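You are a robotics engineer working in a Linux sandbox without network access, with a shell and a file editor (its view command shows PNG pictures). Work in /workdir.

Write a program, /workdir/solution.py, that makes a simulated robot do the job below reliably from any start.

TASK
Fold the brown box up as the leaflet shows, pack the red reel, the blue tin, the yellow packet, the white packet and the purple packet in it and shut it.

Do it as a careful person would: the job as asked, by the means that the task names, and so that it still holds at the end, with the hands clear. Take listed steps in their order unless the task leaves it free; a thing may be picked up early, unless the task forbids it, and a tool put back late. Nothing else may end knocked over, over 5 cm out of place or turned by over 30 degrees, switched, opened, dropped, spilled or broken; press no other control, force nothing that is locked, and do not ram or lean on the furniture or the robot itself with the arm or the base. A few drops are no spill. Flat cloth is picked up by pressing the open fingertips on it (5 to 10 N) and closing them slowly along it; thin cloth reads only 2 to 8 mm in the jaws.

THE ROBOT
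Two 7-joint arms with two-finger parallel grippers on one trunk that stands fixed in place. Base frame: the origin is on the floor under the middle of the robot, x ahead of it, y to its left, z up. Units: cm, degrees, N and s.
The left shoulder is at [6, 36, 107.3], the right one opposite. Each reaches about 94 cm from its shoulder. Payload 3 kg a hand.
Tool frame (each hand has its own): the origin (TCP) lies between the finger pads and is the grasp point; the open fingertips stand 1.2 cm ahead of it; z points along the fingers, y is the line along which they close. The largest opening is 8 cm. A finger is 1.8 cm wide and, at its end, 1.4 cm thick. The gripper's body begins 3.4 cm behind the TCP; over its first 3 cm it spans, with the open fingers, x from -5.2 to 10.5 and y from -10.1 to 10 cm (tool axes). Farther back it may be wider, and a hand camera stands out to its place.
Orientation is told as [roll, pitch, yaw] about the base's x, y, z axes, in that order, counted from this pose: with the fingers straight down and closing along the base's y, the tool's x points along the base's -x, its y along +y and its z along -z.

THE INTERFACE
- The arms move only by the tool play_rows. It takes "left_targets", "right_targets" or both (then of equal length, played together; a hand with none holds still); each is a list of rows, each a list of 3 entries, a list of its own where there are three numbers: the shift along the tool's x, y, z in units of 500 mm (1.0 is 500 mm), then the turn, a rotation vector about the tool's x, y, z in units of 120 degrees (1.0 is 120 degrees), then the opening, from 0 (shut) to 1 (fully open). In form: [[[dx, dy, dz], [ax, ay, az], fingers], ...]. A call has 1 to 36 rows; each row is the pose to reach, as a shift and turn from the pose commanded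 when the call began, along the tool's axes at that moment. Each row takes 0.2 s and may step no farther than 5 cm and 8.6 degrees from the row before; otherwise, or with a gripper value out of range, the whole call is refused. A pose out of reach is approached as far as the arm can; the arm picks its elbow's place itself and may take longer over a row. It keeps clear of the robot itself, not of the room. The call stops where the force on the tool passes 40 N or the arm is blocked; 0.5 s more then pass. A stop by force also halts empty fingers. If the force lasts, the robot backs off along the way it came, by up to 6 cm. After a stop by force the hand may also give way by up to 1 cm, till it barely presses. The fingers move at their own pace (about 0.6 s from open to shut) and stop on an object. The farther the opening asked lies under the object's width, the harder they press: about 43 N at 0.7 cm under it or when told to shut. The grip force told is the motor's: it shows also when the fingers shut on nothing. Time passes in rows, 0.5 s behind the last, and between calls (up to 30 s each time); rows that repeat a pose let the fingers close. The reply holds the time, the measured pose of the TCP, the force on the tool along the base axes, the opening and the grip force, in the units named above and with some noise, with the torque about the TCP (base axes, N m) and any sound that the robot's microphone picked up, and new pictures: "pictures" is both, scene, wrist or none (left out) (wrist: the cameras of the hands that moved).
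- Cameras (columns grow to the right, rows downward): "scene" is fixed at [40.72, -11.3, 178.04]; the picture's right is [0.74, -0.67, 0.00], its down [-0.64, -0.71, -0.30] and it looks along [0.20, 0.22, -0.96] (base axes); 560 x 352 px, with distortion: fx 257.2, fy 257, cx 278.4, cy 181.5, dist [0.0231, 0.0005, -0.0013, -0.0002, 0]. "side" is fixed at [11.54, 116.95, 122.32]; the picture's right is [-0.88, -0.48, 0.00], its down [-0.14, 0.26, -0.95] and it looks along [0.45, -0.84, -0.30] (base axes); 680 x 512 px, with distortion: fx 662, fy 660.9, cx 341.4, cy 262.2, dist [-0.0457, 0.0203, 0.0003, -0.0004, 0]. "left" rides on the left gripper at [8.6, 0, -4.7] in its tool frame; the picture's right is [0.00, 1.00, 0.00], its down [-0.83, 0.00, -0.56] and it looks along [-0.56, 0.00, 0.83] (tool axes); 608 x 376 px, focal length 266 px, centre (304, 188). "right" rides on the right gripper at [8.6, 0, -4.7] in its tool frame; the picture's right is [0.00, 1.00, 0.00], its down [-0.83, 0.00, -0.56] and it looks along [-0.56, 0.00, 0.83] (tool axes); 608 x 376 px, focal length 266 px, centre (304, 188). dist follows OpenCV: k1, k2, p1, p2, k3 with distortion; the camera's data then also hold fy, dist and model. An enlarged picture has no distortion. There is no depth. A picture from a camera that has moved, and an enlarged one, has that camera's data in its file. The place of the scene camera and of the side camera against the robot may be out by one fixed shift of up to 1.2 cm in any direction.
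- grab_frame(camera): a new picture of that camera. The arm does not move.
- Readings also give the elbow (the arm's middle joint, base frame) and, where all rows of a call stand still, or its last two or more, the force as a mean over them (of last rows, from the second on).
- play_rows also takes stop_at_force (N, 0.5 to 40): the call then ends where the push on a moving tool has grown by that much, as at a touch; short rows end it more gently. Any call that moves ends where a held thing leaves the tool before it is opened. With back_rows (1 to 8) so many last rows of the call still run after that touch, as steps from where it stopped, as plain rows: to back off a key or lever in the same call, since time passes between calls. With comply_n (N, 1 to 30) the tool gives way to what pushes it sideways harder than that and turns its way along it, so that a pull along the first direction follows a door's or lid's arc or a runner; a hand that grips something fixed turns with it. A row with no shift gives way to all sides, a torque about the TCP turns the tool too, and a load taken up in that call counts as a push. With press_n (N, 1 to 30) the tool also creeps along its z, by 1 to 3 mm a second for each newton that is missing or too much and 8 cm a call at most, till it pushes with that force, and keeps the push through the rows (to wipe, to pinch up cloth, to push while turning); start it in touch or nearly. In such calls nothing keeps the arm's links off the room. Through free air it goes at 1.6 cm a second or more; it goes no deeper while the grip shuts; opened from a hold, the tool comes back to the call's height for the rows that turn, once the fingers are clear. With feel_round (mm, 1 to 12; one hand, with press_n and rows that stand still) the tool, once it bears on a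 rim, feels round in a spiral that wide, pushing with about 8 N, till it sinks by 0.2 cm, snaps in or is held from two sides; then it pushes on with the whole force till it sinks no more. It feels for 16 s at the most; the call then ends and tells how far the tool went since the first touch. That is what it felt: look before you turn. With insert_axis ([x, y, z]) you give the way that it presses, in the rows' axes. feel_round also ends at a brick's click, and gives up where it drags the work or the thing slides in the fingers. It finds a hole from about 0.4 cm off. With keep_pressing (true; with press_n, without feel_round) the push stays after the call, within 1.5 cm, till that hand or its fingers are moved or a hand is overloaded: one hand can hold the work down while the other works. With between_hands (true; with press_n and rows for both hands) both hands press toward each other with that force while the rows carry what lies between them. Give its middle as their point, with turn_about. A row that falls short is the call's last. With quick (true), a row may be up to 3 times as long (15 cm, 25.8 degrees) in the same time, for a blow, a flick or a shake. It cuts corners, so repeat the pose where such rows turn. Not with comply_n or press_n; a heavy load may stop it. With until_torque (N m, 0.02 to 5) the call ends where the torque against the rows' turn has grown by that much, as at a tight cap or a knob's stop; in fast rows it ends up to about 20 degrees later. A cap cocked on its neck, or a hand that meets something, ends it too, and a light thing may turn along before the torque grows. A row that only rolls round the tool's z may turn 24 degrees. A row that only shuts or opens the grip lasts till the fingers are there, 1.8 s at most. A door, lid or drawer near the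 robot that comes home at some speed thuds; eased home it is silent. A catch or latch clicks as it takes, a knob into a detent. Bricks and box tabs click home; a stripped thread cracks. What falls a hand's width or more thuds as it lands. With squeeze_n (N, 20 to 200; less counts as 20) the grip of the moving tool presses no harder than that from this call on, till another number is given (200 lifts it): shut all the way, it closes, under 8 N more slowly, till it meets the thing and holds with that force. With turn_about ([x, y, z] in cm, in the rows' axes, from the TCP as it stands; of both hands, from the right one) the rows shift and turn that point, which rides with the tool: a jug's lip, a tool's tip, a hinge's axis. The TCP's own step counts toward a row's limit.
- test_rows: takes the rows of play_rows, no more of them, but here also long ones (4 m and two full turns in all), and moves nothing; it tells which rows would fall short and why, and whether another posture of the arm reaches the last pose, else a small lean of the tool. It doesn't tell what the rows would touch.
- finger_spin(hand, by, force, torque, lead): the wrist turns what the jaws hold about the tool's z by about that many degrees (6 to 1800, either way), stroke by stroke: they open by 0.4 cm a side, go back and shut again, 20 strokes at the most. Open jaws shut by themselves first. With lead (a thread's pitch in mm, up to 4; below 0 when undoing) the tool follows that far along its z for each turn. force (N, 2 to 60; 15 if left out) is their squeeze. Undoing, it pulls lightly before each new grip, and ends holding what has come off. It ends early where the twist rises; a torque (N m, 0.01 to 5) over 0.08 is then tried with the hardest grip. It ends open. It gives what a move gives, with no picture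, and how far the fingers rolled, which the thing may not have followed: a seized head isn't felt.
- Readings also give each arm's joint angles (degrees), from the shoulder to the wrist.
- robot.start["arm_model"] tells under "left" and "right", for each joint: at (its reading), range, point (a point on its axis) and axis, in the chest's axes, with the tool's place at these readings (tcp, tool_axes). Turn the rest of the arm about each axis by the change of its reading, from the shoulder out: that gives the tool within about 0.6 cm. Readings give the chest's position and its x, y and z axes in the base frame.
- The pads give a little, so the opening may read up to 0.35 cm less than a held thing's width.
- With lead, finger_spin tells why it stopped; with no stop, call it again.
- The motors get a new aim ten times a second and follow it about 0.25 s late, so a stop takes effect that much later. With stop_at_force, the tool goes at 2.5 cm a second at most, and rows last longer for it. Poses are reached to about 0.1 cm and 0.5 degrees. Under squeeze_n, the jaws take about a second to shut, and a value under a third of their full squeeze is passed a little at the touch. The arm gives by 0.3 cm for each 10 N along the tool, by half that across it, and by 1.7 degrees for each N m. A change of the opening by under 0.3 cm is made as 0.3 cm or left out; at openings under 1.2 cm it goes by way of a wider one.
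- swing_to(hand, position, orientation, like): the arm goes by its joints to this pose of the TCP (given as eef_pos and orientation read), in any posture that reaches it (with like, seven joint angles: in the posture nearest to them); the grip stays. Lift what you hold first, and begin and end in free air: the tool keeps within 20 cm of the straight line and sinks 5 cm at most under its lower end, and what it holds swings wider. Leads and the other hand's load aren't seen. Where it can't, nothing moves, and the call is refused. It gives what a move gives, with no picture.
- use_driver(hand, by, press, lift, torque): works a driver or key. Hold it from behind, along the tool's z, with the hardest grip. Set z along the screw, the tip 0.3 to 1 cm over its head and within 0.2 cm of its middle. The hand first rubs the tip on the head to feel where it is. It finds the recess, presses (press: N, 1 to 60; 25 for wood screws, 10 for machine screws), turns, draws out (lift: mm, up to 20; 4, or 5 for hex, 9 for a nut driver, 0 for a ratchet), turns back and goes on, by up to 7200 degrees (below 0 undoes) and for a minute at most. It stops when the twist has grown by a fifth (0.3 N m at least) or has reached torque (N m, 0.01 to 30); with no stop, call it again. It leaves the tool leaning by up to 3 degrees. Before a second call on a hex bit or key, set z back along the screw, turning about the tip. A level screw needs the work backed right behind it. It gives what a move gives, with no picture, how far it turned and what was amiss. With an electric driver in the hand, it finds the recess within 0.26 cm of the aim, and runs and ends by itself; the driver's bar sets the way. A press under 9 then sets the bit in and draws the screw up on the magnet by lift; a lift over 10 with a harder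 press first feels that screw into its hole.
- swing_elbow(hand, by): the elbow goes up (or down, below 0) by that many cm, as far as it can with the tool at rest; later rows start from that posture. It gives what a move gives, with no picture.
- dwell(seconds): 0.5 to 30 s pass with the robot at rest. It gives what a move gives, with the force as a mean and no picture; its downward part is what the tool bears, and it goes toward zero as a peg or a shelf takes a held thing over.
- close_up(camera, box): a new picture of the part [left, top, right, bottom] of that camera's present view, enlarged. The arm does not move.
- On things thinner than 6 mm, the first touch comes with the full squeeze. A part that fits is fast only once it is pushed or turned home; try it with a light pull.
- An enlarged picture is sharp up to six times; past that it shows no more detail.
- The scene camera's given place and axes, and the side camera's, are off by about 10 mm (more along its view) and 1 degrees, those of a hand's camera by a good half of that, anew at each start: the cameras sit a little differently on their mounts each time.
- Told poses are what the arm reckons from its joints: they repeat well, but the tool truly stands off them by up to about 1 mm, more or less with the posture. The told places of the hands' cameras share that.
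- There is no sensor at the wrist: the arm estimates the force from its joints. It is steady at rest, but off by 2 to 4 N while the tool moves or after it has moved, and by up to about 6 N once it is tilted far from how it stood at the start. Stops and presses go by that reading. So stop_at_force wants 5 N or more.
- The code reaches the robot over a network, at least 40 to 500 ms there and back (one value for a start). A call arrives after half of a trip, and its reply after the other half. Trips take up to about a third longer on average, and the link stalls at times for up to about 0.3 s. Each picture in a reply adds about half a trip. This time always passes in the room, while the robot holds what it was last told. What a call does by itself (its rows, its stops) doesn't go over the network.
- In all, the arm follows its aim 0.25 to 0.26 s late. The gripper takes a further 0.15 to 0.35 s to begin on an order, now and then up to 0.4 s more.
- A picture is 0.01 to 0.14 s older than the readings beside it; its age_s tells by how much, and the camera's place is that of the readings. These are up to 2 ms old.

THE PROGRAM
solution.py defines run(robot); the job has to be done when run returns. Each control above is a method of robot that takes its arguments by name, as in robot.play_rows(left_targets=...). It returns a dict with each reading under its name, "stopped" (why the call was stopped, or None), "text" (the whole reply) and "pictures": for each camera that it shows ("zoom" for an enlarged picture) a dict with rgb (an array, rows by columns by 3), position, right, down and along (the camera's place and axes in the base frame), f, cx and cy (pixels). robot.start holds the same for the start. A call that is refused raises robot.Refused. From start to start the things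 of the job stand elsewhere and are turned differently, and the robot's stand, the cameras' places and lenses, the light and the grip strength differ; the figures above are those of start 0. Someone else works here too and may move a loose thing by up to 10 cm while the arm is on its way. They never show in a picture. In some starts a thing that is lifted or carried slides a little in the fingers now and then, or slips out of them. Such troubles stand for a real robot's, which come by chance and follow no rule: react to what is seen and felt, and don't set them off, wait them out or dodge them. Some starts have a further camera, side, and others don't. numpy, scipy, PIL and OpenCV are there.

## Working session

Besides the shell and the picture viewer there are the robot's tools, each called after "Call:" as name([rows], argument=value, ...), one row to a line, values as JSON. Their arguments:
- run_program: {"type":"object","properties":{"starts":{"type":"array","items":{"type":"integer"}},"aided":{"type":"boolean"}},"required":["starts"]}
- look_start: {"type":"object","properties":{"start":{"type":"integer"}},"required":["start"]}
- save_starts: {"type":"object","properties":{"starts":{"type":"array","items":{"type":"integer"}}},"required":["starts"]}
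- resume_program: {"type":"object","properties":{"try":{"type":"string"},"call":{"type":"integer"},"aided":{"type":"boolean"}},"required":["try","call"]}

Start 0 reads:
t: 0.0
left_eef_pos: [57.34, 33.21, 103.54]
left_orientation: [0.0, 0.0, 0.0]
left_contact_force: [0.0, 0.0, 0.0]
left_wrist_torque: [0.0, 0.0, 0.0]
left_width: 8.0
left_finger_force: 0.1
left_joint angles: [1.9, -3.4, 1.2, 128.1, 0.1, 55.3, 3.0]
left_elbow: [12.39, 35.59, 139.31]
right_eef_pos: [40.66, -5.75, 107.62]
right_orientation: [0.0, 0.0, 0.0]
right_contact_force: [0.0, 0.0, 0.0]
right_wrist_torque: [0.0, 0.0, 0.0]
right_width: 8.0
right_finger_force: 0.1
right_joint angles: [31.5, -15.4, 9.1, 134.6, 2.8, 60.6, 38.9]
right_elbow: [4.9, -35.2, 139.91]
chest position: [-0.0, 0.0, 107.3]
chest axes: [[1.0, 0.0, 0.0], [0.0, 1.0, 0.0], [0.0, 0.0, 1.0]]
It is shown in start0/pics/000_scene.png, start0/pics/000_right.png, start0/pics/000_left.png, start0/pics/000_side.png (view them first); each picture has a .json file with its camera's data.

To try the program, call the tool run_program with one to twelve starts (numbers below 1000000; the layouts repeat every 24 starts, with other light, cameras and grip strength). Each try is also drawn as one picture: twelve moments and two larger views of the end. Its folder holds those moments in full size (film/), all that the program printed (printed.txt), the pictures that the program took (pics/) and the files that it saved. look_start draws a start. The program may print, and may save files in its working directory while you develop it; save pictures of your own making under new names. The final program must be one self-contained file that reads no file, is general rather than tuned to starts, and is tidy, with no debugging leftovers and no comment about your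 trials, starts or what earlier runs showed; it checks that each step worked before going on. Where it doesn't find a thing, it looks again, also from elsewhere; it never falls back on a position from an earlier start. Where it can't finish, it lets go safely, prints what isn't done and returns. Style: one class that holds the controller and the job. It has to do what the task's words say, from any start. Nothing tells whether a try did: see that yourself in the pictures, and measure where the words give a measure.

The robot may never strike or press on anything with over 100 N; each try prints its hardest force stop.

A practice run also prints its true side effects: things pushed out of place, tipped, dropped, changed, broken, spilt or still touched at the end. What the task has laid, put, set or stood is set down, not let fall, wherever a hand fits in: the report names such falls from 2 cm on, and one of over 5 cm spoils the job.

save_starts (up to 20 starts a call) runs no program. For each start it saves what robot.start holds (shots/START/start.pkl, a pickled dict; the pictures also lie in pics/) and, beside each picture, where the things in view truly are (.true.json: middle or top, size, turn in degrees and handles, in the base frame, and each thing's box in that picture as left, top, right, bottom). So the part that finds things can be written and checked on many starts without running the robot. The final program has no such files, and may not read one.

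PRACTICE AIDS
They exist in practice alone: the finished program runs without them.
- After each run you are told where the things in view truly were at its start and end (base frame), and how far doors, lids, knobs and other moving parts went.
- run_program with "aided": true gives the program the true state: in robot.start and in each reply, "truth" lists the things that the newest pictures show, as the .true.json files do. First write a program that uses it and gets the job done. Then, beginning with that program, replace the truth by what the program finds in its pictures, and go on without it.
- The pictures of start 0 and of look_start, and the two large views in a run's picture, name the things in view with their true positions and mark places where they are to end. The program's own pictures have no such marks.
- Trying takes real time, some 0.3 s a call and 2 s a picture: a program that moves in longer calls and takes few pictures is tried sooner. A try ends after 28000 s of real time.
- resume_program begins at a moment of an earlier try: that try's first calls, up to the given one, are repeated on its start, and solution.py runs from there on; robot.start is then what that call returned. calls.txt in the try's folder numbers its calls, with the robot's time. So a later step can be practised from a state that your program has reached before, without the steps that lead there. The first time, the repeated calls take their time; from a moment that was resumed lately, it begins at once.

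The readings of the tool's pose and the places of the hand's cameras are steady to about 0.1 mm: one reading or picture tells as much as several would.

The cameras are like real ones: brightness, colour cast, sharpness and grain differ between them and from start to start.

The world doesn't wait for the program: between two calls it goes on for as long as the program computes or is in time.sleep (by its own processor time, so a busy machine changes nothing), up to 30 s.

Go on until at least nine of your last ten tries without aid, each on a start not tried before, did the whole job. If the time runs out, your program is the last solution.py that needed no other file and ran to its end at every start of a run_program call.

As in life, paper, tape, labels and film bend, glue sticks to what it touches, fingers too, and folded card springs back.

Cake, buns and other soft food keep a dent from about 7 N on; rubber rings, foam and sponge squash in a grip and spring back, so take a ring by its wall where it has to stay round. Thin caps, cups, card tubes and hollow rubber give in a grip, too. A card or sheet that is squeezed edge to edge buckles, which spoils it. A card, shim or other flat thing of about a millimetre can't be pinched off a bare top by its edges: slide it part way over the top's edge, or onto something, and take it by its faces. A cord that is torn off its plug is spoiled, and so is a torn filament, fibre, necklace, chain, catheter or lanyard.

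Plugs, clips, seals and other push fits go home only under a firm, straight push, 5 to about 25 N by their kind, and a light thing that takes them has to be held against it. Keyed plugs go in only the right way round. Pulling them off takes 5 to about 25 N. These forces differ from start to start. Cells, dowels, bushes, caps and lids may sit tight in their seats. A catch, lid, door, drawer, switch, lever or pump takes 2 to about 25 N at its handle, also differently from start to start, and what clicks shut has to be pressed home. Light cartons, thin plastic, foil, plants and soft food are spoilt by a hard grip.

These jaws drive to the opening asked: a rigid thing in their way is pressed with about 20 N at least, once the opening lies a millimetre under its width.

```bash
cd /workdir; ls -laR . | head -60; cat start0/pics/*.json; nproc; free -g; python3 -V; pip list 2>/dev/null
```

```text
.:
total 16
drwxr-xr-x  4 agent agent 4096 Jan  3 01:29 .
drwxr-xr-x 22 root  root  4096 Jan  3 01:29 ..
drwxr-xr-x  2 agent agent 4096 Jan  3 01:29 pics
drwxr-xr-x  3 agent agent 4096 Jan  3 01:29 start0

./pics:
total 8
drwxr-xr-x 2 agent agent 4096 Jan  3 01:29 .
drwxr-xr-x 4 agent agent 4096 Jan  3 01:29 ..

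./start0:
total 12
drwxr-xr-x 3 agent agent 4096 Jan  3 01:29 .
drwxr-xr-x 4 agent agent 4096 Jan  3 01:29 ..
drwxr-xr-x 2 agent agent 4096 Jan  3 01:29 pics

./start0/pics:
total 1252
drwxr-xr-x 2 agent agent   4096 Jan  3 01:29 .
drwxr-xr-x 3 agent agent   4096 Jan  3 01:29 ..
-rw-r--r-- 1 agent agent    191 Jan  1  1970 000_left.json
-rw-r--r-- 1 agent agent 263030 Jan  1  1970 000_left.png
-rw-r--r-- 1 agent agent    192 Jan  1  1970 000_right.json
-rw-r--r-- 1 agent agent 302204 Jan  1  1970 000_right.png
-rw-r--r-- 1 agent agent    274 Jan  1  1970 000_scene.json
-rw-r--r-- 1 agent agent 290278 Jan  1  1970 000_scene.png
-rw-r--r-- 1 agent agent    275 Jan  1  1970 000_side.json
-rw-r--r-- 1 agent agent 396988 Jan  1  1970 000_side.png
{"position": [48.89, 33.18, 108.24], "right": [0.0018, 1.0, 0.0023], "down": [0.8264, -0.0028, 0.563], "along": [0.563, 0.0009, -0.8265], "f": 266.2, "cx": 304.0, "cy": 188.0, "age_s": 0.028}{"position": [32.02, -5.88, 112.28], "right": [0.002, 1.0, 0.0023], "down": [0.8262, -0.0029, 0.5634], "along": [0.5634, 0.0007, -0.8262], "f": 266.2, "cx": 304.0, "cy": 188.0, "age_s": 0.034}{"position": [40.72, -11.3, 178.04], "right": [0.7417, -0.6708, 0.0], "down": [-0.6408, -0.7086, -0.2953], "along": [0.1981, 0.219, -0.9554], "f": 257.2, "cx": 278.4, "cy": 181.5, "fy": 257.0, "dist": [0.0231, 0.0005, -0.0013, -0.0002, 0], "model": "radial", "age_s": 0.033}{"position": [11.54, 116.95, 122.32], "right": [-0.8799, -0.4751, 0.0], "down": [-0.1425, 0.2639, -0.954], "along": [0.4533, -0.8394, -0.2999], "f": 662.0, "cx": 341.4, "cy": 262.2, "fy": 660.9, "dist": [-0.0457, 0.0203, 0.0003, -0.0004, 0], "model": "radial", "age_s": 0.03}2
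               total        used        free      shared  buff/cache   available
Mem:               3           0           3           0           0           3
Swap:              0           0           0
Python 3.13.15
```

View /workdir/start0/pics/000_scene.png

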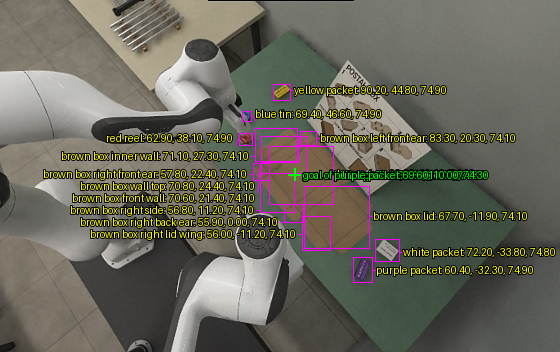

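View /workdir/start0/pics/000_right.png

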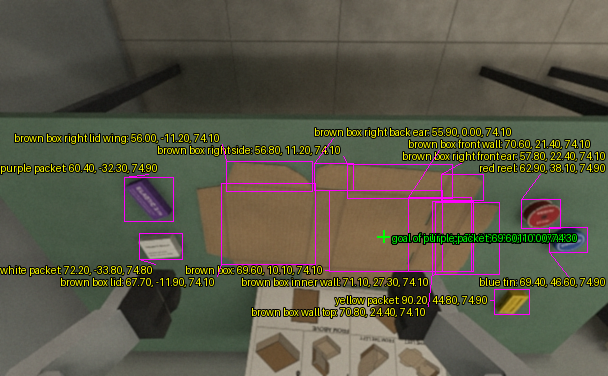

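View /workdir/start0/pics/000_left.png

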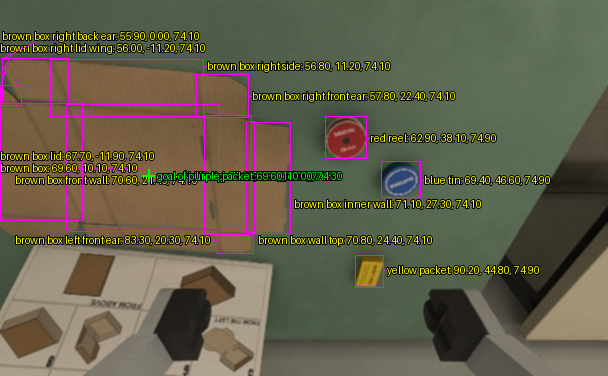

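View /workdir/start0/pics/000_side.png

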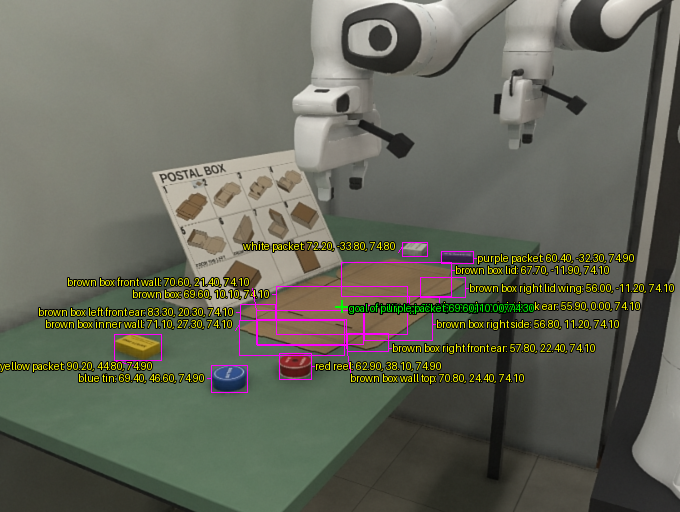

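Call:
save_starts(starts=[0,1,2,3,4,5,6,7,8,9,10,11])

```text
shots/0: start.pkl, pics/000_scene.true.json, pics/000_right.true.json, pics/000_left.true.json, pics/000_side.true.json
shots/1: start.pkl, pics/000_scene.true.json, pics/000_right.true.json, pics/000_left.true.json, pics/000_side.true.json
shots/2: start.pkl, pics/000_scene.true.json, pics/000_right.true.json, pics/000_left.true.json, pics/000_side.true.json
shots/3: start.pkl, pics/000_scene.true.json, pics/000_right.true.json, pics/000_left.true.json, pics/000_side.true.json
shots/4: start.pkl, pics/000_scene.true.json, pics/000_right.true.json, pics/000_left.true.json, pics/000_side.true.json
shots/5: start.pkl, pics/000_scene.true.json, pics/000_right.true.json, pics/000_left.true.json, pics/000_side.true.json
shots/6: start.pkl, pics/000_scene.true.json, pics/000_right.true.json, pics/000_left.true.json, pics/000_side.true.json
shots/7: start.pkl, pics/000_scene.true.json, pics/000_right.true.json, pics/000_left.true.json, pics/000_side.true.json
shots/8: start.pkl, pics/000_scene.true.json, pics/000_right.true.json, pics/000_left.true.json, pics/000_side.true.json
shots/9: start.pkl, pics/000_scene.true.json, pics/000_right.true.json, pics/000_left.true.json, pics/000_side.true.json
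shots/10: start.pkl, pics/000_scene.true.json, pics/000_right.true.json, pics/000_left.true.json, pics/000_side.true.json
shots/11: start.pkl, pics/000_scene.true.json, pics/000_right.true.json, pics/000_left.true.json, pics/000_side.true.json
```

```bash
cd /workdir; ls -R shots | head -60; cat shots/0/pics/*scene*.true.json 2>/dev/null | head -200; python3 -c "import numpy, scipy, cv2, PIL; print(numpy.__version__, scipy.__version__, cv2.__version__, PIL.__version__)"; python3 -c "import matplotlib" ; python3 -c "import mujoco"
```

```text
shots:
0
1
10
11
2
3
4
5
6
7
8
9

shots/0:
pics
start.pkl

shots/0/pics:
000_left.json
000_left.png
000_left.true.json
000_right.json
000_right.png
000_right.true.json
000_scene.json
000_scene.png
000_scene.true.json
000_side.json
000_side.png
000_side.true.json

shots/1:
pics
start.pkl

shots/1/pics:
000_left.json
000_left.png
000_left.true.json
000_right.json
000_right.png
000_right.true.json
000_scene.json
000_scene.png
000_scene.true.json
000_side.json
000_side.png
000_side.true.json

shots/10:
pics
start.pkl

shots/10/pics:
000_left.json
000_left.png
000_left.true.json
000_right.json
000_right.png
{"time_s": 0.0, "things": [{"name": "brown box", "centre": [69.6, 10.1, 74.1], "size": [20.3, 17.3, 0.3], "yaw": 175.0, "tilt": 0, "foot_top_z": [74.0, 74.3], "box": [269, 146, 333, 204]}, {"name": "red reel", "centre": [62.9, 38.1, 74.9], "size": [5.2, 5.2, 1.9], "yaw": 107.0, "tilt": 0, "foot_top_z": [74.0, 75.9], "box": [239, 133, 252, 145]}, {"name": "brown box inside", "top": [69.6, 10.0, 74.3], "size": [17.6, 13.6], "yaw": 175.0}, {"name": "blue tin", "centre": [69.4, 46.6, 74.9], "size": [5.3, 5.3, 1.9], "yaw": -63.0, "tilt": 0, "foot_top_z": [74.0, 75.9], "box": [242, 111, 251, 121]}, {"name": "yellow packet", "centre": [90.2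, 44.8, 74.9], "size": [7.0, 3.8, 1.8], "yaw": -4.0, "tilt": 0, "foot_top_z": [74.0, 75.8], "box": [273, 84, 290, 100]}, {"name": "white packet", "centre": [72.2, -33.8, 74.8], "size": [6.4, 5.0, 1.7], "yaw": 98.0, "tilt": 0, "foot_top_z": [74.0, 75.7], "box": [375, 239, 399, 261]}, {"name": "purple packet", "centre": [60.4, -32.3, 74.9], "size": [7.8, 3.4, 1.8], "yaw": 20.0, "tilt": 0, "foot_top_z": [74.0, 75.8], "box": [353, 257, 372, 282]}, {"name": "brown box right front ear", "centre": [57.8, 22.4, 74.1], "handles": [[58.4, 24.7, 74.1]], "moves": "turns", "axis": [1.0, -0.09, 0.0], "pivot": [57.5, 19.5, 74.1], "now": -0.0, "shut_open": [90.0, 0.0], "box": [253, 163, 269, 180]}, {"name": "brown box inner wall", "centre": [71.1, 27.3, 74.1], "handles": [[71.2, 29.1, 74.1]], "moves": "turns", "axis": [1.0, -0.09, 0.0], "pivot": [70.9, 24.7, 74.1], "now": -0.0, "shut_open": [90.0, 0.0], "box": [255, 128, 297, 161]}, {"name": "brown box wall top", "centre": [70.8, 24.4, 74.1], "moves": "turns", "axis": [1.0, -0.09, 0.0], "pivot": [70.8, 24.1, 74.1], "now": -0.0, "shut_open": [90.0, 0.0], "box": [261, 136, 298, 162]}, {"name": "brown box front wall", "centre": [70.6, 21.4, 74.1], "moves": "turns", "axis": [1.0, -0.09, 0.0], "pivot": [70.3, 18.8, 74.1], "now": -0.0, "shut_open": [90.0, 0.0], "box": [261, 136, 307, 173]}, {"name": "brown box right side", "centre": [56.8, 11.2, 74.1], "moves": "turns", "axis": [0.09, 1.0, 0.0], "pivot": [59.5, 11.0, 74.1], "now": 0.0, "shut_open": [90.0, 0.0], "box": [260, 173, 294, 212]}, {"name": "brown box right lid wing", "centre": [56.0, -11.2, 74.1], "handles": [[54.2, -12.3, 74.1]], "moves": "turns", "axis": [0.09, 1.0, 0.0], "pivot": [58.0, -11.1, 74.1], "now": 0.0, "shut_open": [90.0, 0.0], "box": [302, 216, 330, 250]}, {"name": "brown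 box right back ear", "centre": [55.9, 0.0, 74.1], "handles": [[56.1, -2.3, 74.1]], "moves": "turns", "axis": [-1.0, 0.09, 0.0], "pivot": [56.1, 3.0, 74.1], "now": 0.0, "shut_open": [90.0, 0.0], "box": [284, 204, 303, 222]}, {"name": "brown box left front ear", "centre": [83.3, 20.3, 74.1], "handles": [[82.5, 22.6, 74.1]], "moves": "turns", "axis": [1.0, -0.09, 0.0], "pivot": [83.1, 17.3, 74.1], "now": -0.0, "shut_open": [90.0, 0.0], "box": [300, 131, 316, 145]}, {"name": "brown box lid", "centre": [67.7, -11.9, 74.1], "moves": "turns", "axis": [-1.0, 0.09, 0.0], "pivot": [68.4, -3.8, 74.1], "now": 0.0, "shut_open": [90.0, 0.0], "box": [304, 186, 369, 248]}]}2.3.5 1.16.1 4.12.0 12.3.0Traceback (most recent call last):
  File "<string>", line 1, in <module>
    import matplotlib
ModuleNotFoundError: No module named 'matplotlib'
```

Call:
save_starts(starts=[12,13,14,15,16,17,18,19,20,21,22,23])

```text
shots/12: start.pkl, pics/000_scene.true.json, pics/000_right.true.json, pics/000_left.true.json, pics/000_side.true.json
shots/13: start.pkl, pics/000_scene.true.json, pics/000_right.true.json, pics/000_left.true.json, pics/000_side.true.json
shots/14: start.pkl, pics/000_scene.true.json, pics/000_right.true.json, pics/000_left.true.json, pics/000_side.true.json
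shots/15: start.pkl, pics/000_scene.true.json, pics/000_right.true.json, pics/000_left.true.json, pics/000_side.true.json
shots/16: start.pkl, pics/000_scene.true.json, pics/000_right.true.json, pics/000_left.true.json, pics/000_side.true.json
shots/17: start.pkl, pics/000_scene.true.json, pics/000_right.true.json, pics/000_left.true.json, pics/000_side.true.json
shots/18: start.pkl, pics/000_scene.true.json, pics/000_right.true.json, pics/000_left.true.json, pics/000_side.true.json
shots/19: start.pkl, pics/000_scene.true.json, pics/000_right.true.json, pics/000_left.true.json, pics/000_side.true.json
shots/20: start.pkl, pics/000_scene.true.json, pics/000_right.true.json, pics/000_left.true.json, pics/000_side.true.json
shots/21: start.pkl, pics/000_scene.true.json, pics/000_right.true.json, pics/000_left.true.json, pics/000_side.true.json
shots/22: start.pkl, pics/000_scene.true.json, pics/000_right.true.json, pics/000_left.true.json, pics/000_side.true.json
shots/23: start.pkl, pics/000_scene.true.json, pics/000_right.true.json, pics/000_left.true.json, pics/000_side.true.json
```

```bash
cd /workdir; mkdir -p dev; cat > dev/dump.py <<'E'
import pickle,json,sys,glob
s=int(sys.argv[1])
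d=pickle.load(open(f'shots/{s}/start.pkl','rb'))
for k,v in d.items():
    if k=='pictures':
        for c,p in v.items(): print(c,{a:(b if a!='rgb' else b.shape) for a,b in p.items()})
    else: print(k,':',v)
T={}
for f in glob.glob(f'shots/{s}/pics/*.true.json'):
    for t in json.load(open(f))['things']:
        t.pop('box',None);T[t['name']]=t
for t in T.values(): print(t)
E
python3 dev/dump.py 0
```

```text
stopped : None
text : t: 0.0
left_eef_pos: [57.34, 33.21, 103.54]
left_orientation: [0.0, 0.0, 0.0]
left_contact_force: [0.0, 0.0, 0.0]
left_wrist_torque: [0.0, 0.0, 0.0]
left_width: 8.0
left_finger_force: 0.1
left_joint angles: [1.9, -3.4, 1.2, 128.1, 0.1, 55.3, 3.0]
left_elbow: [12.39, 35.59, 139.31]
right_eef_pos: [40.66, -5.75, 107.62]
right_orientation: [0.0, 0.0, 0.0]
right_contact_force: [0.0, 0.0, 0.0]
right_wrist_torque: [0.0, 0.0, 0.0]
right_width: 8.0
right_finger_force: 0.1
right_joint angles: [31.5, -15.4, 9.1, 134.6, 2.8, 60.6, 38.9]
right_elbow: [4.9, -35.2, 139.91]
chest position: [-0.0, 0.0, 107.3]
chest axes: [[1.0, 0.0, 0.0], [0.0, 1.0, 0.0], [0.0, 0.0, 1.0]]
t : 0.0
left_eef_pos : [57.34, 33.21, 103.54]
left_orientation : [0.0, 0.0, 0.0]
left_contact_force : [0.0, 0.0, 0.0]
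left_wrist_torque : [0.0, 0.0, 0.0]
left_width : 8.0
left_finger_force : 0.1
left_joint angles : [1.9, -3.4, 1.2, 128.1, 0.1, 55.3, 3.0]
left_elbow : [12.39, 35.59, 139.31]
right_eef_pos : [40.66, -5.75, 107.62]
right_orientation : [0.0, 0.0, 0.0]
right_contact_force : [0.0, 0.0, 0.0]
right_wrist_torque : [0.0, 0.0, 0.0]
right_width : 8.0
right_finger_force : 0.1
right_joint angles : [31.5, -15.4, 9.1, 134.6, 2.8, 60.6, 38.9]
right_elbow : [4.9, -35.2, 139.91]
chest position : [-0.0, 0.0, 107.3]
chest axes : [[1.0, 0.0, 0.0], [0.0, 1.0, 0.0], [0.0, 0.0, 1.0]]
scene {'position': array([ 40.72, -11.3 , 178.04]), 'right': array([ 0.7417, -0.6708,  0.    ]), 'down': array([-0.6408, -0.7086, -0.2953]), 'along': array([ 0.1981,  0.219 , -0.9554]), 'f': 257.2, 'cx': 278.4, 'cy': 181.5, 'fy': 257.0, 'dist': array([ 0.0231,  0.0005, -0.0013, -0.0002,  0.    ]), 'model': 'radial', 'age_s': 0.033, 'rgb': (352, 560, 3)}
right {'position': array([ 32.02,  -5.88, 112.28]), 'right': array([0.002 , 1.    , 0.0023]), 'down': array([ 0.8262, -0.0029,  0.5634]), 'along': array([ 5.634e-01,  7.000e-04, -8.262e-01]), 'f': 266.2, 'cx': 304.0, 'cy': 188.0, 'age_s': 0.034, 'rgb': (376, 608, 3)}
left {'position': array([ 48.89,  33.18, 108.24]), 'right': array([0.0018, 1.    , 0.0023]), 'down': array([ 0.8264, -0.0028,  0.563 ]), 'along': array([ 0.563 ,  0.0009, -0.8265]), 'f': 266.2, 'cx': 304.0, 'cy': 188.0, 'age_s': 0.028, 'rgb': (376, 608, 3)}
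side {'position': array([ 11.54, 116.95, 122.32]), 'right': array([-0.8799, -0.4751,  0.    ]), 'down': array([-0.1425,  0.2639, -0.954 ]), 'along': array([ 0.4533, -0.8394, -0.2999]), 'f': 662.0, 'cx': 341.4, 'cy': 262.2, 'fy': 660.9, 'dist': array([-0.0457,  0.0203,  0.0003, -0.0004,  0.    ]), 'model': 'radial', 'age_s': 0.03, 'rgb': (512, 680, 3)}
arm_model : {'left': {'at': [1.87, -3.38, 1.23, 128.09, 0.06, 55.29, 3.04], 'range': [[-164.0, 164.0], [-99.0, 99.0], [-164.0, 164.0], [6.0, 174.0], [-164.0, 164.0], [-33.0, 179.0], [-209.0, 119.0]], 'point': [[6.0, 36.0, 0.0], [6.0, 36.0, 0.0], [4.14, 36.06, 31.55], [12.36, 35.61, 32.03], [48.57, 33.67, 16.94], [48.57, 33.67, 16.94], [57.36, 33.21, 6.24]], 'axis': [[0.0, 0.0, -1.0], [0.0327, 0.9995, 0.0], [0.0589, -0.0019, -0.9983], [0.0541, 0.9985, 0.0013], [-0.8208, 0.0437, 0.5695], [0.0534, 0.9986, 0.0003], [0.0, -0.0003, 1.0]], 'slides': [False, False, False, False, False, False, False], 'tcp': [57.36, 33.21, -3.76], 'tool_axes': [[-1.0, 0.0004, 0.0], [0.0004, 1.0, 0.0003], [0.0, 0.0003, -1.0]]}, 'right': {'at': [31.5, -15.4, 9.08, 134.57, 2.76, 60.64, 38.91], 'range': [[-164.0, 164.0], [-99.0, 99.0], [-164.0, 164.0], [6.0, 174.0], [-164.0, 164.0], [-33.0, 179.0], [-209.0, 119.0]], 'point': [[6.0, -36.0, 0.0], [6.0, -36.0, 0.0], [-1.16, -40.38, 30.47], [4.86, -35.17, 32.63], [33.81, -11.3, 21.01], [33.81, -11.3, 21.01], [40.66, -5.77, 10.31]], 'axis': [[0.0, 0.0, 1.0], [-0.5224, 0.8527, 0.0], [-0.2265, -0.1388, 0.9641], [-0.6456, 0.7626, -0.0419], [0.6785, 0.5475, -0.4897], [-0.6279, 0.7783, 0.0001], [0.0004, 0.0005, -1.0]], 'slides': [False, False, False, False, False, False, False], 'tcp': [40.66, -5.77, 0.31], 'tool_axes': [[-1.0, 0.0003, -0.0004], [0.0003, 1.0, 0.0005], [0.0004, 0.0005, -1.0]]}}
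{'name': 'brown box', 'centre': [69.6, 10.1, 74.1], 'size': [20.3, 17.3, 0.3], 'yaw': 175.0, 'tilt': 0, 'foot_top_z': [74.0, 74.3]}
{'name': 'red reel', 'centre': [62.9, 38.1, 74.9], 'size': [5.2, 5.2, 1.9], 'yaw': 107.0, 'tilt': 0, 'foot_top_z': [74.0, 75.9]}
{'name': 'brown box inside', 'top': [69.6, 10.0, 74.3], 'size': [17.6, 13.6], 'yaw': 175.0}
{'name': 'blue tin', 'centre': [69.4, 46.6, 74.9], 'size': [5.3, 5.3, 1.9], 'yaw': -63.0, 'tilt': 0, 'foot_top_z': [74.0, 75.9]}
{'name': 'yellow packet', 'centre': [90.2, 44.8, 74.9], 'size': [7.0, 3.8, 1.8], 'yaw': -4.0, 'tilt': 0, 'foot_top_z': [74.0, 75.8]}
{'name': 'white packet', 'centre': [72.2, -33.8, 74.8], 'size': [6.4, 5.0, 1.7], 'yaw': 98.0, 'tilt': 0, 'foot_top_z': [74.0, 75.7]}
{'name': 'purple packet', 'centre': [60.4, -32.3, 74.9], 'size': [7.8, 3.4, 1.8], 'yaw': 20.0, 'tilt': 0, 'foot_top_z': [74.0, 75.8]}
{'name': 'brown box right front ear', 'centre': [57.8, 22.4, 74.1], 'handles': [[58.4, 24.7, 74.1]], 'moves': 'turns', 'axis': [1.0, -0.09, 0.0], 'pivot': [57.5, 19.5, 74.1], 'now': -0.0, 'shut_open': [90.0, 0.0]}
{'name': 'brown box inner wall', 'centre': [71.1, 27.3, 74.1], 'handles': [[71.2, 29.1, 74.1]], 'moves': 'turns', 'axis': [1.0, -0.09, 0.0], 'pivot': [70.9, 24.7, 74.1], 'now': -0.0, 'shut_open': [90.0, 0.0]}
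{'name': 'brown box wall top', 'centre': [70.8, 24.4, 74.1], 'moves': 'turns', 'axis': [1.0, -0.09, 0.0], 'pivot': [70.8, 24.1, 74.1], 'now': -0.0, 'shut_open': [90.0, 0.0]}
{'name': 'brown box front wall', 'centre': [70.6, 21.4, 74.1], 'moves': 'turns', 'axis': [1.0, -0.09, 0.0], 'pivot': [70.3, 18.8, 74.1], 'now': -0.0, 'shut_open': [90.0, 0.0]}
{'name': 'brown box right side', 'centre': [56.8, 11.2, 74.1], 'moves': 'turns', 'axis': [0.09, 1.0, 0.0], 'pivot': [59.5, 11.0, 74.1], 'now': 0.0, 'shut_open': [90.0, 0.0]}
{'name': 'brown box right lid wing', 'centre': [56.0, -11.2, 74.1], 'handles': [[54.2, -12.3, 74.1]], 'moves': 'turns', 'axis': [0.09, 1.0, 0.0], 'pivot': [58.0, -11.1, 74.1], 'now': 0.0, 'shut_open': [90.0, 0.0]}
{'name': 'brown box right back ear', 'centre': [55.9, 0.0, 74.1], 'handles': [[56.1, -2.3, 74.1]], 'moves': 'turns', 'axis': [-1.0, 0.09, 0.0], 'pivot': [56.1, 3.0, 74.1], 'now': 0.0, 'shut_open': [90.0, 0.0]}
{'name': 'brown box left front ear', 'centre': [83.3, 20.3, 74.1], 'handles': [[82.5, 22.6, 74.1]], 'moves': 'turns', 'axis': [1.0, -0.09, 0.0], 'pivot': [83.1, 17.3, 74.1], 'now': -0.0, 'shut_open': [90.0, 0.0]}
{'name': 'brown box lid', 'centre': [67.7, -11.9, 74.1], 'moves': 'turns', 'axis': [-1.0, 0.09, 0.0], 'pivot': [68.4, -3.8, 74.1], 'now': 0.0, 'shut_open': [90.0, 0.0]}
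```

```bash
cd /workdir; cat > dev/sum.py <<'E'
import pickle,json,sys,glob
import numpy as np
def truth(s):
    T={}
    for f in glob.glob(f'shots/{s}/pics/*.true.json'):
        for t in json.load(open(f))['things']:
            t.pop('box',None);T[t['name']]=t
    return T
if __name__=='__main__':
  for s in range(24):
    d=pickle.load(open(f'shots/{s}/start.pkl','rb'))
    T=truth(s)
    print('==',s,list(d['pictures']),d['left_eef_pos'],d['right_eef_pos'],d['chest position'],d['pictures']['scene']['position'])
    for n,t in T.items():
        if 'size' in t: print('   ',n,t.get('centre',t.get('top')),t['size'],t['yaw'])
    print('   ',[n[10:] for n in T if 'size' not in T[n]])
E
python3 dev/sum.py
```

```text
== 0 ['scene', 'right', 'left', 'side'] [57.34, 33.21, 103.54] [40.66, -5.75, 107.62] [-0.0, 0.0, 107.3] [ 40.72 -11.3  178.04]
    brown box [69.6, 10.1, 74.1] [20.3, 17.3, 0.3] 175.0
    red reel [62.9, 38.1, 74.9] [5.2, 5.2, 1.9] 107.0
    brown box inside [69.6, 10.0, 74.3] [17.6, 13.6] 175.0
    blue tin [69.4, 46.6, 74.9] [5.3, 5.3, 1.9] -63.0
    yellow packet [90.2, 44.8, 74.9] [7.0, 3.8, 1.8] -4.0
    white packet [72.2, -33.8, 74.8] [6.4, 5.0, 1.7] 98.0
    purple packet [60.4, -32.3, 74.9] [7.8, 3.4, 1.8] 20.0
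    ['right front ear', 'inner wall', 'wall top', 'front wall', 'right side', 'right lid wing', 'right back ear', 'left front ear', 'lid']
== 1 ['scene', 'right', 'left', 'side'] [60.08, 15.46, 101.99] [60.72, -31.91, 100.42] [-0.01, 0.02, 107.28] [ 58.53 -28.28 188.5 ]
    brown box [69.3, -9.6, 74.1] [20.3, 17.3, 0.3] -171.0
    red reel [74.8, 30.7, 74.9] [5.2, 5.2, 1.9] -60.0
    brown box inside [69.3, -9.8, 74.3] [17.6, 13.6] -171.0
    blue tin [56.8, 18.6, 74.9] [5.3, 5.3, 1.9] 160.0
    yellow packet [74.1, 18.8, 74.9] [7.0, 3.8, 1.8] 111.0
    white packet [60.7, -52.4, 74.8] [6.4, 5.0, 1.7] 4.0
    purple packet [78.6, -60.8, 74.9] [7.8, 3.4, 1.8] 29.0
    ['right lid wing', 'right back ear', 'lid', 'inner wall', 'back wall', 'wall top', 'lid flap', 'front wall', 'right front ear']
== 2 ['scene', 'right', 'left', 'side'] [59.75, 25.92, 98.92] [57.59, -34.8, 103.2] [0.0, -0.03, 107.31] [ 49.23   1.79 184.87]
    brown box [65.5, -5.1, 74.1] [20.3, 17.3, 0.3] 163.0
    red reel [54.5, 26.0, 74.9] [5.2, 5.2, 1.9] -163.0
    brown box inside [65.5, -5.3, 74.3] [17.6, 13.6] 163.0
    blue tin [71.3, 38.0, 74.9] [5.3, 5.3, 1.9] 32.0
    yellow packet [85.9, 16.3, 74.9] [7.0, 3.8, 1.8] 38.0
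    white packet [70.6, -45.6, 74.8] [6.4, 5.0, 1.7] -75.0
    purple packet [56.9, -49.0, 74.9] [7.8, 3.4, 1.8] 76.0
    ['lid flap', 'right front ear', 'lid', 'inner wall', 'wall top', 'left lid wing', 'right lid wing', 'front wall', 'back wall']
== 3 ['scene', 'right', 'left', 'side'] [49.08, 30.04, 105.77] [67.99, -15.02, 100.27] [-0.01, 0.01, 107.29] [ 40.58  24.36 181.68]
    brown box [62.9, 11.7, 74.1] [20.3, 17.3, 0.3] 154.0
    red reel [63.2, 49.9, 74.9] [5.2, 5.2, 1.9] -84.0
    brown box inside [62.9, 11.5, 74.3] [17.6, 13.6] 154.0
    blue tin [52.9, 36.6, 74.9] [5.3, 5.3, 1.9] -113.0
    yellow packet [83.8, 41.9, 74.9] [7.0, 3.8, 1.8] -116.0
    white packet [67.5, -44.6, 74.8] [6.4, 5.0, 1.7] 16.0
    purple packet [67.7, -23.5, 74.9] [7.8, 3.4, 1.8] -171.0
    leaflet [98.5, -2.8, 87.3] [42.0, 19.3, 26.5] -85.0
    ['left lid wing', 'left back ear', 'lid', 'back wall', 'lid flap', 'right front ear', 'left side', 'right side']
== 4 ['scene', 'right', 'left', 'side'] [35.04, 66.3, 100.12] [59.1, -26.12, 101.59] [0.01, -0.0, 107.29] [ 81.22  24.64 195.88]
    brown box [64.2, 3.2, 74.1] [20.3, 17.3, 0.3] 161.0
    red reel [55.6, 26.5, 74.9] [5.2, 5.2, 1.9] 90.0
    brown box inside [64.2, 3.1, 74.3] [17.6, 13.6] 161.0
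    blue tin [66.7, 38.0, 74.9] [5.3, 5.3, 1.9] -33.0
    yellow packet [91.8, 35.5, 74.9] [7.0, 3.8, 1.8] -98.0
    white packet [78.7, -37.1, 74.8] [6.4, 5.0, 1.7] -37.0
    purple packet [69.5, -40.8, 74.9] [7.8, 3.4, 1.8] 125.0
    ['lid flap', 'lid', 'left lid wing', 'right lid wing', 'back wall', 'left back ear', 'right back ear', 'left side', 'right side']
== 5 ['scene', 'right', 'left', 'side'] [55.19, 10.86, 101.04] [58.03, -36.52, 100.18] [-0.0, 0.01, 107.29] [ 39.79 -17.92 190.25]
    brown box [62.3, -7.5, 74.1] [20.3, 17.3, 0.3] -164.0
    red reel [76.2, 18.7, 74.9] [5.2, 5.2, 1.9] -156.0
    brown box inside [62.4, -7.7, 74.3] [17.6, 13.6] -164.0
    blue tin [85.2, 23.3, 74.9] [5.3, 5.3, 1.9] -127.0
    yellow packet [54.5, 33.5, 74.9] [7.0, 3.8, 1.8] 17.0
    white packet [73.6, -56.6, 74.8] [6.4, 5.0, 1.7] -136.0
    purple packet [61.2, -57.3, 74.9] [7.8, 3.4, 1.8] -104.0
    ['right lid wing', 'inner wall', 'wall top', 'front wall', 'lid', 'lid flap', 'right front ear', 'right back ear', 'left front ear']
== 6 ['scene', 'right', 'left', 'side'] [63.61, 28.0, 101.89] [50.22, -16.26, 98.73] [0.02, 0.01, 107.3] [ 42.46 -23.47 175.63]
    brown box [68.2, 1.3, 74.1] [20.3, 17.3, 0.3] -164.0
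    red reel [60.1, 30.5, 74.9] [5.2, 5.2, 1.9] -17.0
    brown box inside [68.2, 1.2, 74.3] [17.6, 13.6] -164.0
    blue tin [69.2, 33.6, 74.9] [5.3, 5.3, 1.9] -117.0
    yellow packet [85.4, 23.1, 74.9] [7.0, 3.8, 1.8] -50.0
    white packet [81.8, -36.7, 74.8] [6.4, 5.0, 1.7] 180.0
    purple packet [74.4, -44.0, 74.9] [7.8, 3.4, 1.8] -171.0
    ['right back ear', 'right lid wing', 'right side', 'inner wall', 'wall top', 'front wall', 'back wall', 'left front ear', 'lid']
== 7 ['scene', 'right', 'left', 'side'] [58.52, 19.5, 100.87] [52.4, -31.06, 99.9] [-0.01, 0.01, 107.3] [ 56.   -28.6  185.24]
    brown box [68.6, -15.7, 74.1] [20.3, 17.3, 0.3] 7.0
    red reel [52.6, 21.6, 74.9] [5.2, 5.2, 1.9] 175.0
    brown box inside [68.6, -15.5, 74.3] [17.6, 13.6] 7.0
    blue tin [67.1, 29.2, 74.9] [5.3, 5.3, 1.9] 21.0
    yellow packet [54.1, 30.0, 74.9] [7.0, 3.8, 1.8] -96.0
    white packet [69.0, -42.6, 74.8] [6.4, 5.0, 1.7] 116.0
    purple packet [76.4, -52.7, 74.9] [7.8, 3.4, 1.8] 46.0
    ['left front ear', 'lid flap', 'left side', 'left lid wing', 'lid', 'wall top', 'front wall', 'inner wall', 'right lid wing']
== 8 ['scene', 'right', 'left', 'side'] [48.15, 30.88, 106.93] [59.92, -18.86, 98.69] [0.0, 0.0, 107.31] [ 36.42 -42.08 208.9 ]
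    brown box [61.9, 3.7, 74.1] [20.3, 17.3, 0.3] -153.0
    red reel [60.6, 33.4, 74.9] [5.2, 5.2, 1.9] -113.0
    brown box inside [62.0, 3.5, 74.3] [17.6, 13.6] -153.0
    blue tin [72.0, 31.1, 74.9] [5.3, 5.3, 1.9] 172.0
    yellow packet [79.8, 27.7, 74.9] [7.0, 3.8, 1.8] 117.0
    white packet [53.6, -22.0, 74.8] [6.4, 5.0, 1.7] -155.0
    purple packet [59.4, -37.6, 74.9] [7.8, 3.4, 1.8] -49.0
    ['right lid wing', 'right back ear', 'lid', 'back wall', 'lid flap', 'right side', 'left lid wing', 'inner wall', 'left back ear']
== 9 ['scene', 'right', 'left', 'side'] [34.55, 66.85, 99.73] [62.69, -20.85, 103.68] [-0.0, 0.01, 107.29] [ 81.62  22.86 196.5 ]
    brown box [66.5, 3.1, 74.1] [20.3, 17.3, 0.3] 153.0
    red reel [76.9, 34.7, 74.9] [5.2, 5.2, 1.9] -82.0
    brown box inside [66.4, 2.9, 74.3] [17.6, 13.6] 153.0
    blue tin [93.0, 42.9, 74.9] [5.3, 5.3, 1.9] 72.0
    yellow packet [64.1, 34.8, 74.9] [7.0, 3.8, 1.8] -116.0
    white packet [90.7, -40.4, 74.8] [6.4, 5.0, 1.7] -73.0
    purple packet [64.8, -38.2, 74.9] [7.8, 3.4, 1.8] -97.0
    ['left lid wing', 'lid', 'lid flap', 'left back ear', 'back wall', 'right lid wing', 'right back ear', 'left side', 'right side']
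== 10 ['scene', 'right', 'left', 'side'] [47.73, 34.04, 104.5] [50.85, -9.11, 103.17] [-0.01, 0.0, 107.31] [ 45.3  -23.15 184.62]
    brown box [62.7, 7.9, 74.1] [20.3, 17.3, 0.3] 167.0
    red reel [82.7, 36.7, 74.9] [5.2, 5.2, 1.9] -134.0
    brown box inside [62.6, 7.8, 74.3] [17.6, 13.6] 167.0
    blue tin [65.1, 38.8, 74.9] [5.3, 5.3, 1.9] 79.0
    yellow packet [60.3, 51.4, 74.9] [7.0, 3.8, 1.8] 111.0
    white packet [59.3, -43.6, 74.8] [6.4, 5.0, 1.7] -60.0
    purple packet [80.1, -14.3, 74.9] [7.8, 3.4, 1.8] -37.0
    ['right lid wing', 'lid', 'right back ear', 'back wall', 'lid flap', 'right front ear', 'left lid wing', 'right side', 'left back ear']
== 11 ['scene', 'right', 'left', 'side'] [54.05, 28.56, 97.55] [40.56, -6.23, 106.13] [0.01, -0.02, 107.31] [ 37.91  33.86 183.44]
    brown box [64.5, 11.7, 74.1] [20.3, 17.3, 0.3] 176.0
    red reel [70.8, 39.1, 74.9] [5.2, 5.2, 1.9] 61.0
    brown box inside [64.5, 11.5, 74.3] [17.6, 13.6] 176.0
    blue tin [50.8, 50.3, 74.9] [5.3, 5.3, 1.9] -101.0
    yellow packet [84.8, 42.5, 74.9] [7.0, 3.8, 1.8] 101.0
    white packet [73.2, -29.2, 74.8] [6.4, 5.0, 1.7] -129.0
    purple packet [55.2, -41.6, 74.9] [7.8, 3.4, 1.8] 6.0
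    ['right front ear', 'inner wall', 'wall top', 'front wall', 'right side', 'right lid wing', 'left front ear', 'right back ear', 'left side']
== 12 ['scene', 'right', 'left', 'side'] [32.99, 68.16, 98.43] [50.46, -18.96, 100.9] [0.01, -0.0, 107.29] [ 31.63 -15.19 193.06]
    brown box [64.2, 13.2, 74.1] [20.3, 17.3, 0.3] -165.0
    red reel [84.5, 26.2, 74.9] [5.2, 5.2, 1.9] 49.0
    brown box inside [64.3, 13.0, 74.3] [17.6, 13.6] -165.0
    blue tin [78.5, 42.3, 74.9] [5.3, 5.3, 1.9] 65.0
    yellow packet [63.8, 41.1, 74.9] [7.0, 3.8, 1.8] 60.0
    white packet [75.9, -33.2, 74.8] [6.4, 5.0, 1.7] 137.0
    purple packet [67.2, -46.8, 74.9] [7.8, 3.4, 1.8] -180.0
    ['right lid wing', 'right back ear', 'lid flap', 'lid', 'back wall', 'right side', 'left lid wing']
== 13 ['scene', 'right', 'left', 'side'] [51.78, 15.49, 107.59] [56.47, -33.92, 101.43] [0.0, 0.0, 107.29] [ 64.11   5.91 182.  ]
    brown box [67.5, -7.8, 74.1] [20.3, 17.3, 0.3] 161.0
    red reel [56.0, 31.1, 74.9] [5.2, 5.2, 1.9] -145.0
    brown box inside [67.4, -7.9, 74.3] [17.6, 13.6] 161.0
    blue tin [65.7, 26.3, 74.9] [5.3, 5.3, 1.9] -126.0
    yellow packet [82.6, 18.7, 74.9] [7.0, 3.8, 1.8] -12.0
    white packet [70.5, -48.4, 74.8] [6.4, 5.0, 1.7] -119.0
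    purple packet [93.1, -41.9, 74.9] [7.8, 3.4, 1.8] 47.0
    ['lid flap', 'lid', 'right lid wing', 'left lid wing', 'back wall', 'right back ear', 'right front ear', 'left back ear', 'right side']
== 14 ['scene', 'right', 'left', 'side'] [54.29, 17.43, 98.85] [33.16, -68.03, 97.98] [-0.0, 0.01, 107.3] [ 40.01 -41.94 188.56]
    brown box [69.7, -9.3, 74.1] [20.3, 17.3, 0.3] 173.0
    red reel [65.3, 31.1, 74.9] [5.2, 5.2, 1.9] 42.0
    brown box inside [69.7, -9.5, 74.3] [17.6, 13.6] 173.0
    blue tin [82.3, 15.8, 74.9] [5.3, 5.3, 1.9] -44.0
    yellow packet [60.5, 15.8, 74.9] [7.0, 3.8, 1.8] -123.0
    white packet [86.6, -49.7, 74.8] [6.4, 5.0, 1.7] 76.0
    purple packet [66.8, -52.9, 74.9] [7.8, 3.4, 1.8] -62.0
    ['right front ear', 'inner wall', 'wall top', 'front wall', 'right side', 'left front ear', 'right back ear']
== 15 ['scene', 'right', 'left', 'side'] [55.24, 21.69, 100.39] [49.43, -25.69, 103.11] [-0.01, 0.01, 107.31] [ 42.78   9.96 180.67]
    brown box [65.9, -1.0, 74.1] [20.3, 17.3, 0.3] 148.0
    red reel [68.4, 27.3, 74.9] [5.2, 5.2, 1.9] -121.0
    brown box inside [65.8, -1.1, 74.3] [17.6, 13.6] 148.0
    blue tin [79.3, 25.2, 74.9] [5.3, 5.3, 1.9] -71.0
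    yellow packet [78.8, 35.7, 74.9] [7.0, 3.8, 1.8] 6.0
    white packet [62.6, -49.9, 74.8] [6.4, 5.0, 1.7] -152.0
    purple packet [60.8, -41.3, 74.9] [7.8, 3.4, 1.8] 161.0
    ['right front ear', 'lid flap', 'lid', 'right side', 'right lid wing', 'left lid wing', 'wall top', 'front wall', 'inner wall']
== 16 ['scene', 'right', 'left', 'side'] [50.79, 24.83, 107.22] [47.17, -24.71, 101.12] [-0.02, 0.01, 107.3] [ 41.98 -35.1  173.01]
    brown box [61.7, -1.4, 74.1] [20.3, 17.3, 0.3] -164.0
    red reel [83.6, 20.0, 74.9] [5.2, 5.2, 1.9] 142.0
    brown box inside [61.7, -1.6, 74.3] [17.6, 13.6] -164.0
    blue tin [71.3, 31.4, 74.9] [5.3, 5.3, 1.9] 9.0
    yellow packet [60.1, 27.9, 74.9] [7.0, 3.8, 1.8] -92.0
    white packet [65.0, -42.5, 74.8] [6.4, 5.0, 1.7] 35.0
    purple packet [50.3, -33.6, 74.9] [7.8, 3.4, 1.8] -146.0
    ['right lid wing', 'right back ear', 'right side', 'lid', 'back wall', 'inner wall', 'wall top', 'lid flap', 'front wall']
== 17 ['scene', 'right', 'left', 'side'] [49.43, 20.52, 103.09] [54.27, -31.09, 106.79] [-0.02, -0.0, 107.31] [ 39.93 -34.21 184.31]
    brown box [61.7, -2.9, 74.1] [20.3, 17.3, 0.3] -163.0
    red reel [67.1, 24.8, 74.9] [5.2, 5.2, 1.9] -155.0
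    brown box inside [61.7, -3.1, 74.3] [17.6, 13.6] -163.0
    blue tin [72.0, 38.7, 74.9] [5.3, 5.3, 1.9] 89.0
    yellow packet [77.6, 23.8, 74.9] [7.0, 3.8, 1.8] -87.0
    white packet [52.0, -45.5, 74.8] [6.4, 5.0, 1.7] -110.0
    purple packet [61.2, -59.7, 74.9] [7.8, 3.4, 1.8] 172.0
    ['inner wall', 'wall top', 'front wall', 'right lid wing', 'right front ear', 'right back ear', 'lid', 'lid flap', 'left front ear']
== 18 ['scene', 'right', 'left', 'side'] [61.07, 14.19, 101.28] [59.95, -24.64, 101.21] [0.01, -0.0, 107.28] [ 65.92   3.93 215.6 ]
    brown box [62.7, -2.3, 74.1] [20.3, 17.3, 0.3] 174.0
    red reel [55.1, 31.9, 74.9] [5.2, 5.2, 1.9] 101.0
    brown box inside [62.7, -2.5, 74.3] [17.6, 13.6] 174.0
    blue tin [82.2, 17.5, 74.9] [5.3, 5.3, 1.9] 138.0
    yellow packet [85.5, 4.7, 74.9] [7.0, 3.8, 1.8] -98.0
    white packet [63.6, -46.1, 74.8] [6.4, 5.0, 1.7] -78.0
    purple packet [74.8, -43.0, 74.9] [7.8, 3.4, 1.8] 38.0
    ['lid', 'inner wall', 'wall top', 'front wall', 'lid flap', 'right front ear', 'back wall', 'right lid wing', 'left lid wing']
== 19 ['scene', 'right', 'left', 'side'] [59.86, 35.84, 103.91] [57.25, -18.54, 100.39] [0.01, 0.01, 107.29] [ 29.52 -28.49 210.31]
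    brown box [68.7, 11.1, 74.1] [20.3, 17.3, 0.3] -173.0
    red reel [78.9, 48.0, 74.9] [5.2, 5.2, 1.9] -12.0
    brown box inside [68.7, 11.0, 74.3] [17.6, 13.6] -173.0
    blue tin [56.1, 37.2, 74.9] [5.3, 5.3, 1.9] 103.0
    yellow packet [76.1, 37.1, 74.9] [7.0, 3.8, 1.8] -162.0
    white packet [64.5, -31.8, 74.8] [6.4, 5.0, 1.7] 27.0
    purple packet [76.2, -37.1, 74.9] [7.8, 3.4, 1.8] 115.0
    ['right lid wing', 'lid flap', 'lid', 'right back ear', 'inner wall', 'wall top', 'front wall', 'right front ear', 'back wall']
== 20 ['scene', 'right', 'left', 'side'] [47.51, 37.52, 99.45] [59.5, -16.11, 105.38] [-0.0, 0.0, 107.31] [ 46.62  28.49 177.77]
    brown box [66.7, 13.3, 74.1] [20.3, 17.3, 0.3] 167.0
    red reel [63.2, 48.8, 74.9] [5.2, 5.2, 1.9] 116.0
    brown box inside [66.7, 13.1, 74.3] [17.6, 13.6] 167.0
    blue tin [89.3, 33.4, 74.9] [5.3, 5.3, 1.9] -5.0
    yellow packet [73.3, 39.0, 74.9] [7.0, 3.8, 1.8] 140.0
    white packet [59.9, -29.2, 74.8] [6.4, 5.0, 1.7] -32.0
    purple packet [74.8, -35.4, 74.9] [7.8, 3.4, 1.8] -86.0
    ['right front ear', 'lid flap', 'lid', 'right side', 'right lid wing', 'left lid wing', 'inner wall', 'wall top', 'front wall']
== 21 ['scene', 'right', 'left', 'side'] [51.07, 25.94, 102.15] [54.18, -30.67, 106.31] [0.0, -0.0, 107.3] [ 77.63   9.72 189.28]
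    brown box [67.0, -5.5, 74.1] [20.3, 17.3, 0.3] 163.0
    red reel [54.6, 26.5, 74.9] [5.2, 5.2, 1.9] 51.0
    brown box inside [66.9, -5.7, 74.3] [17.6, 13.6] 163.0
    blue tin [64.4, 41.1, 74.9] [5.3, 5.3, 1.9] -53.0
    yellow packet [71.1, 26.5, 74.9] [7.0, 3.8, 1.8] 125.0
    white packet [87.9, -49.8, 74.8] [6.4, 5.0, 1.7] 175.0
    purple packet [85.3, -36.7, 74.9] [7.8, 3.4, 1.8] -93.0
    ['lid flap', 'lid', 'right lid wing', 'right front ear', 'back wall', 'left lid wing', 'right back ear', 'inner wall', 'wall top']
== 22 ['scene', 'right', 'left', 'side'] [54.52, 10.82, 102.54] [48.6, -30.48, 106.22] [-0.01, 0.0, 107.28] [ 48.97 -35.71 185.85]
    brown box [67.5, -12.2, 74.1] [20.3, 17.3, 0.3] -168.0
    red reel [77.7, 18.5, 74.9] [5.2, 5.2, 1.9] 175.0
    brown box inside [67.6, -12.4, 74.3] [17.6, 13.6] -168.0
    blue tin [62.8, 26.7, 74.9] [5.3, 5.3, 1.9] 33.0
    yellow packet [87.2, 18.4, 74.9] [7.0, 3.8, 1.8] 137.0
    white packet [60.9, -56.9, 74.8] [6.4, 5.0, 1.7] -155.0
    purple packet [90.9, -61.5, 74.9] [7.8, 3.4, 1.8] 32.0
    ['inner wall', 'wall top', 'right front ear', 'front wall', 'right back ear', 'right lid wing', 'right side', 'left front ear', 'back wall']
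== 23 ['scene', 'right', 'left', 'side'] [67.65, 12.26, 99.66] [50.98, -38.37, 101.67] [0.01, -0.01, 107.29] [ 28.81 -45.64 209.32]
    brown box [61.7, -8.9, 74.1] [20.3, 17.3, 0.3] -172.0
    red reel [67.3, 26.2, 74.9] [5.2, 5.2, 1.9] 8.0
    brown box inside [61.7, -9.0, 74.3] [17.6, 13.6] -172.0
    blue tin [57.7, 16.1, 74.9] [5.3, 5.3, 1.9] 78.0
    yellow packet [79.2, 10.1, 74.9] [7.0, 3.8, 1.8] -65.0
    white packet [54.3, -53.6, 74.8] [6.4, 5.0, 1.7] -151.0
    purple packet [82.4, -48.5, 74.9] [7.8, 3.4, 1.8] 34.0
    ['inner wall', 'left front ear', 'wall top', 'right lid wing', 'front wall', 'lid flap', 'lid', 'right back ear', 'left side']
```

```bash
cd /workdir; cat > dev/mont.py <<'E'
import pickle,numpy as np
from PIL import Image,ImageDraw
for g in range(2):
    W=Image.new('RGB',(560*3,352*4))
    for i in range(12):
        s=g*12+i
        d=pickle.load(open(f'shots/{s}/start.pkl','rb'))
        im=Image.fromarray(d['pictures']['scene']['rgb']).resize((560,352))
        ImageDraw.Draw(im).text((5,5),str(s),fill='yellow')
        W.paste(im,(560*(i%3),352*(i//3)))
    W.save(f'dev/m{g}.png')
E
python3 dev/mont.py
```

```text
(no output)
```

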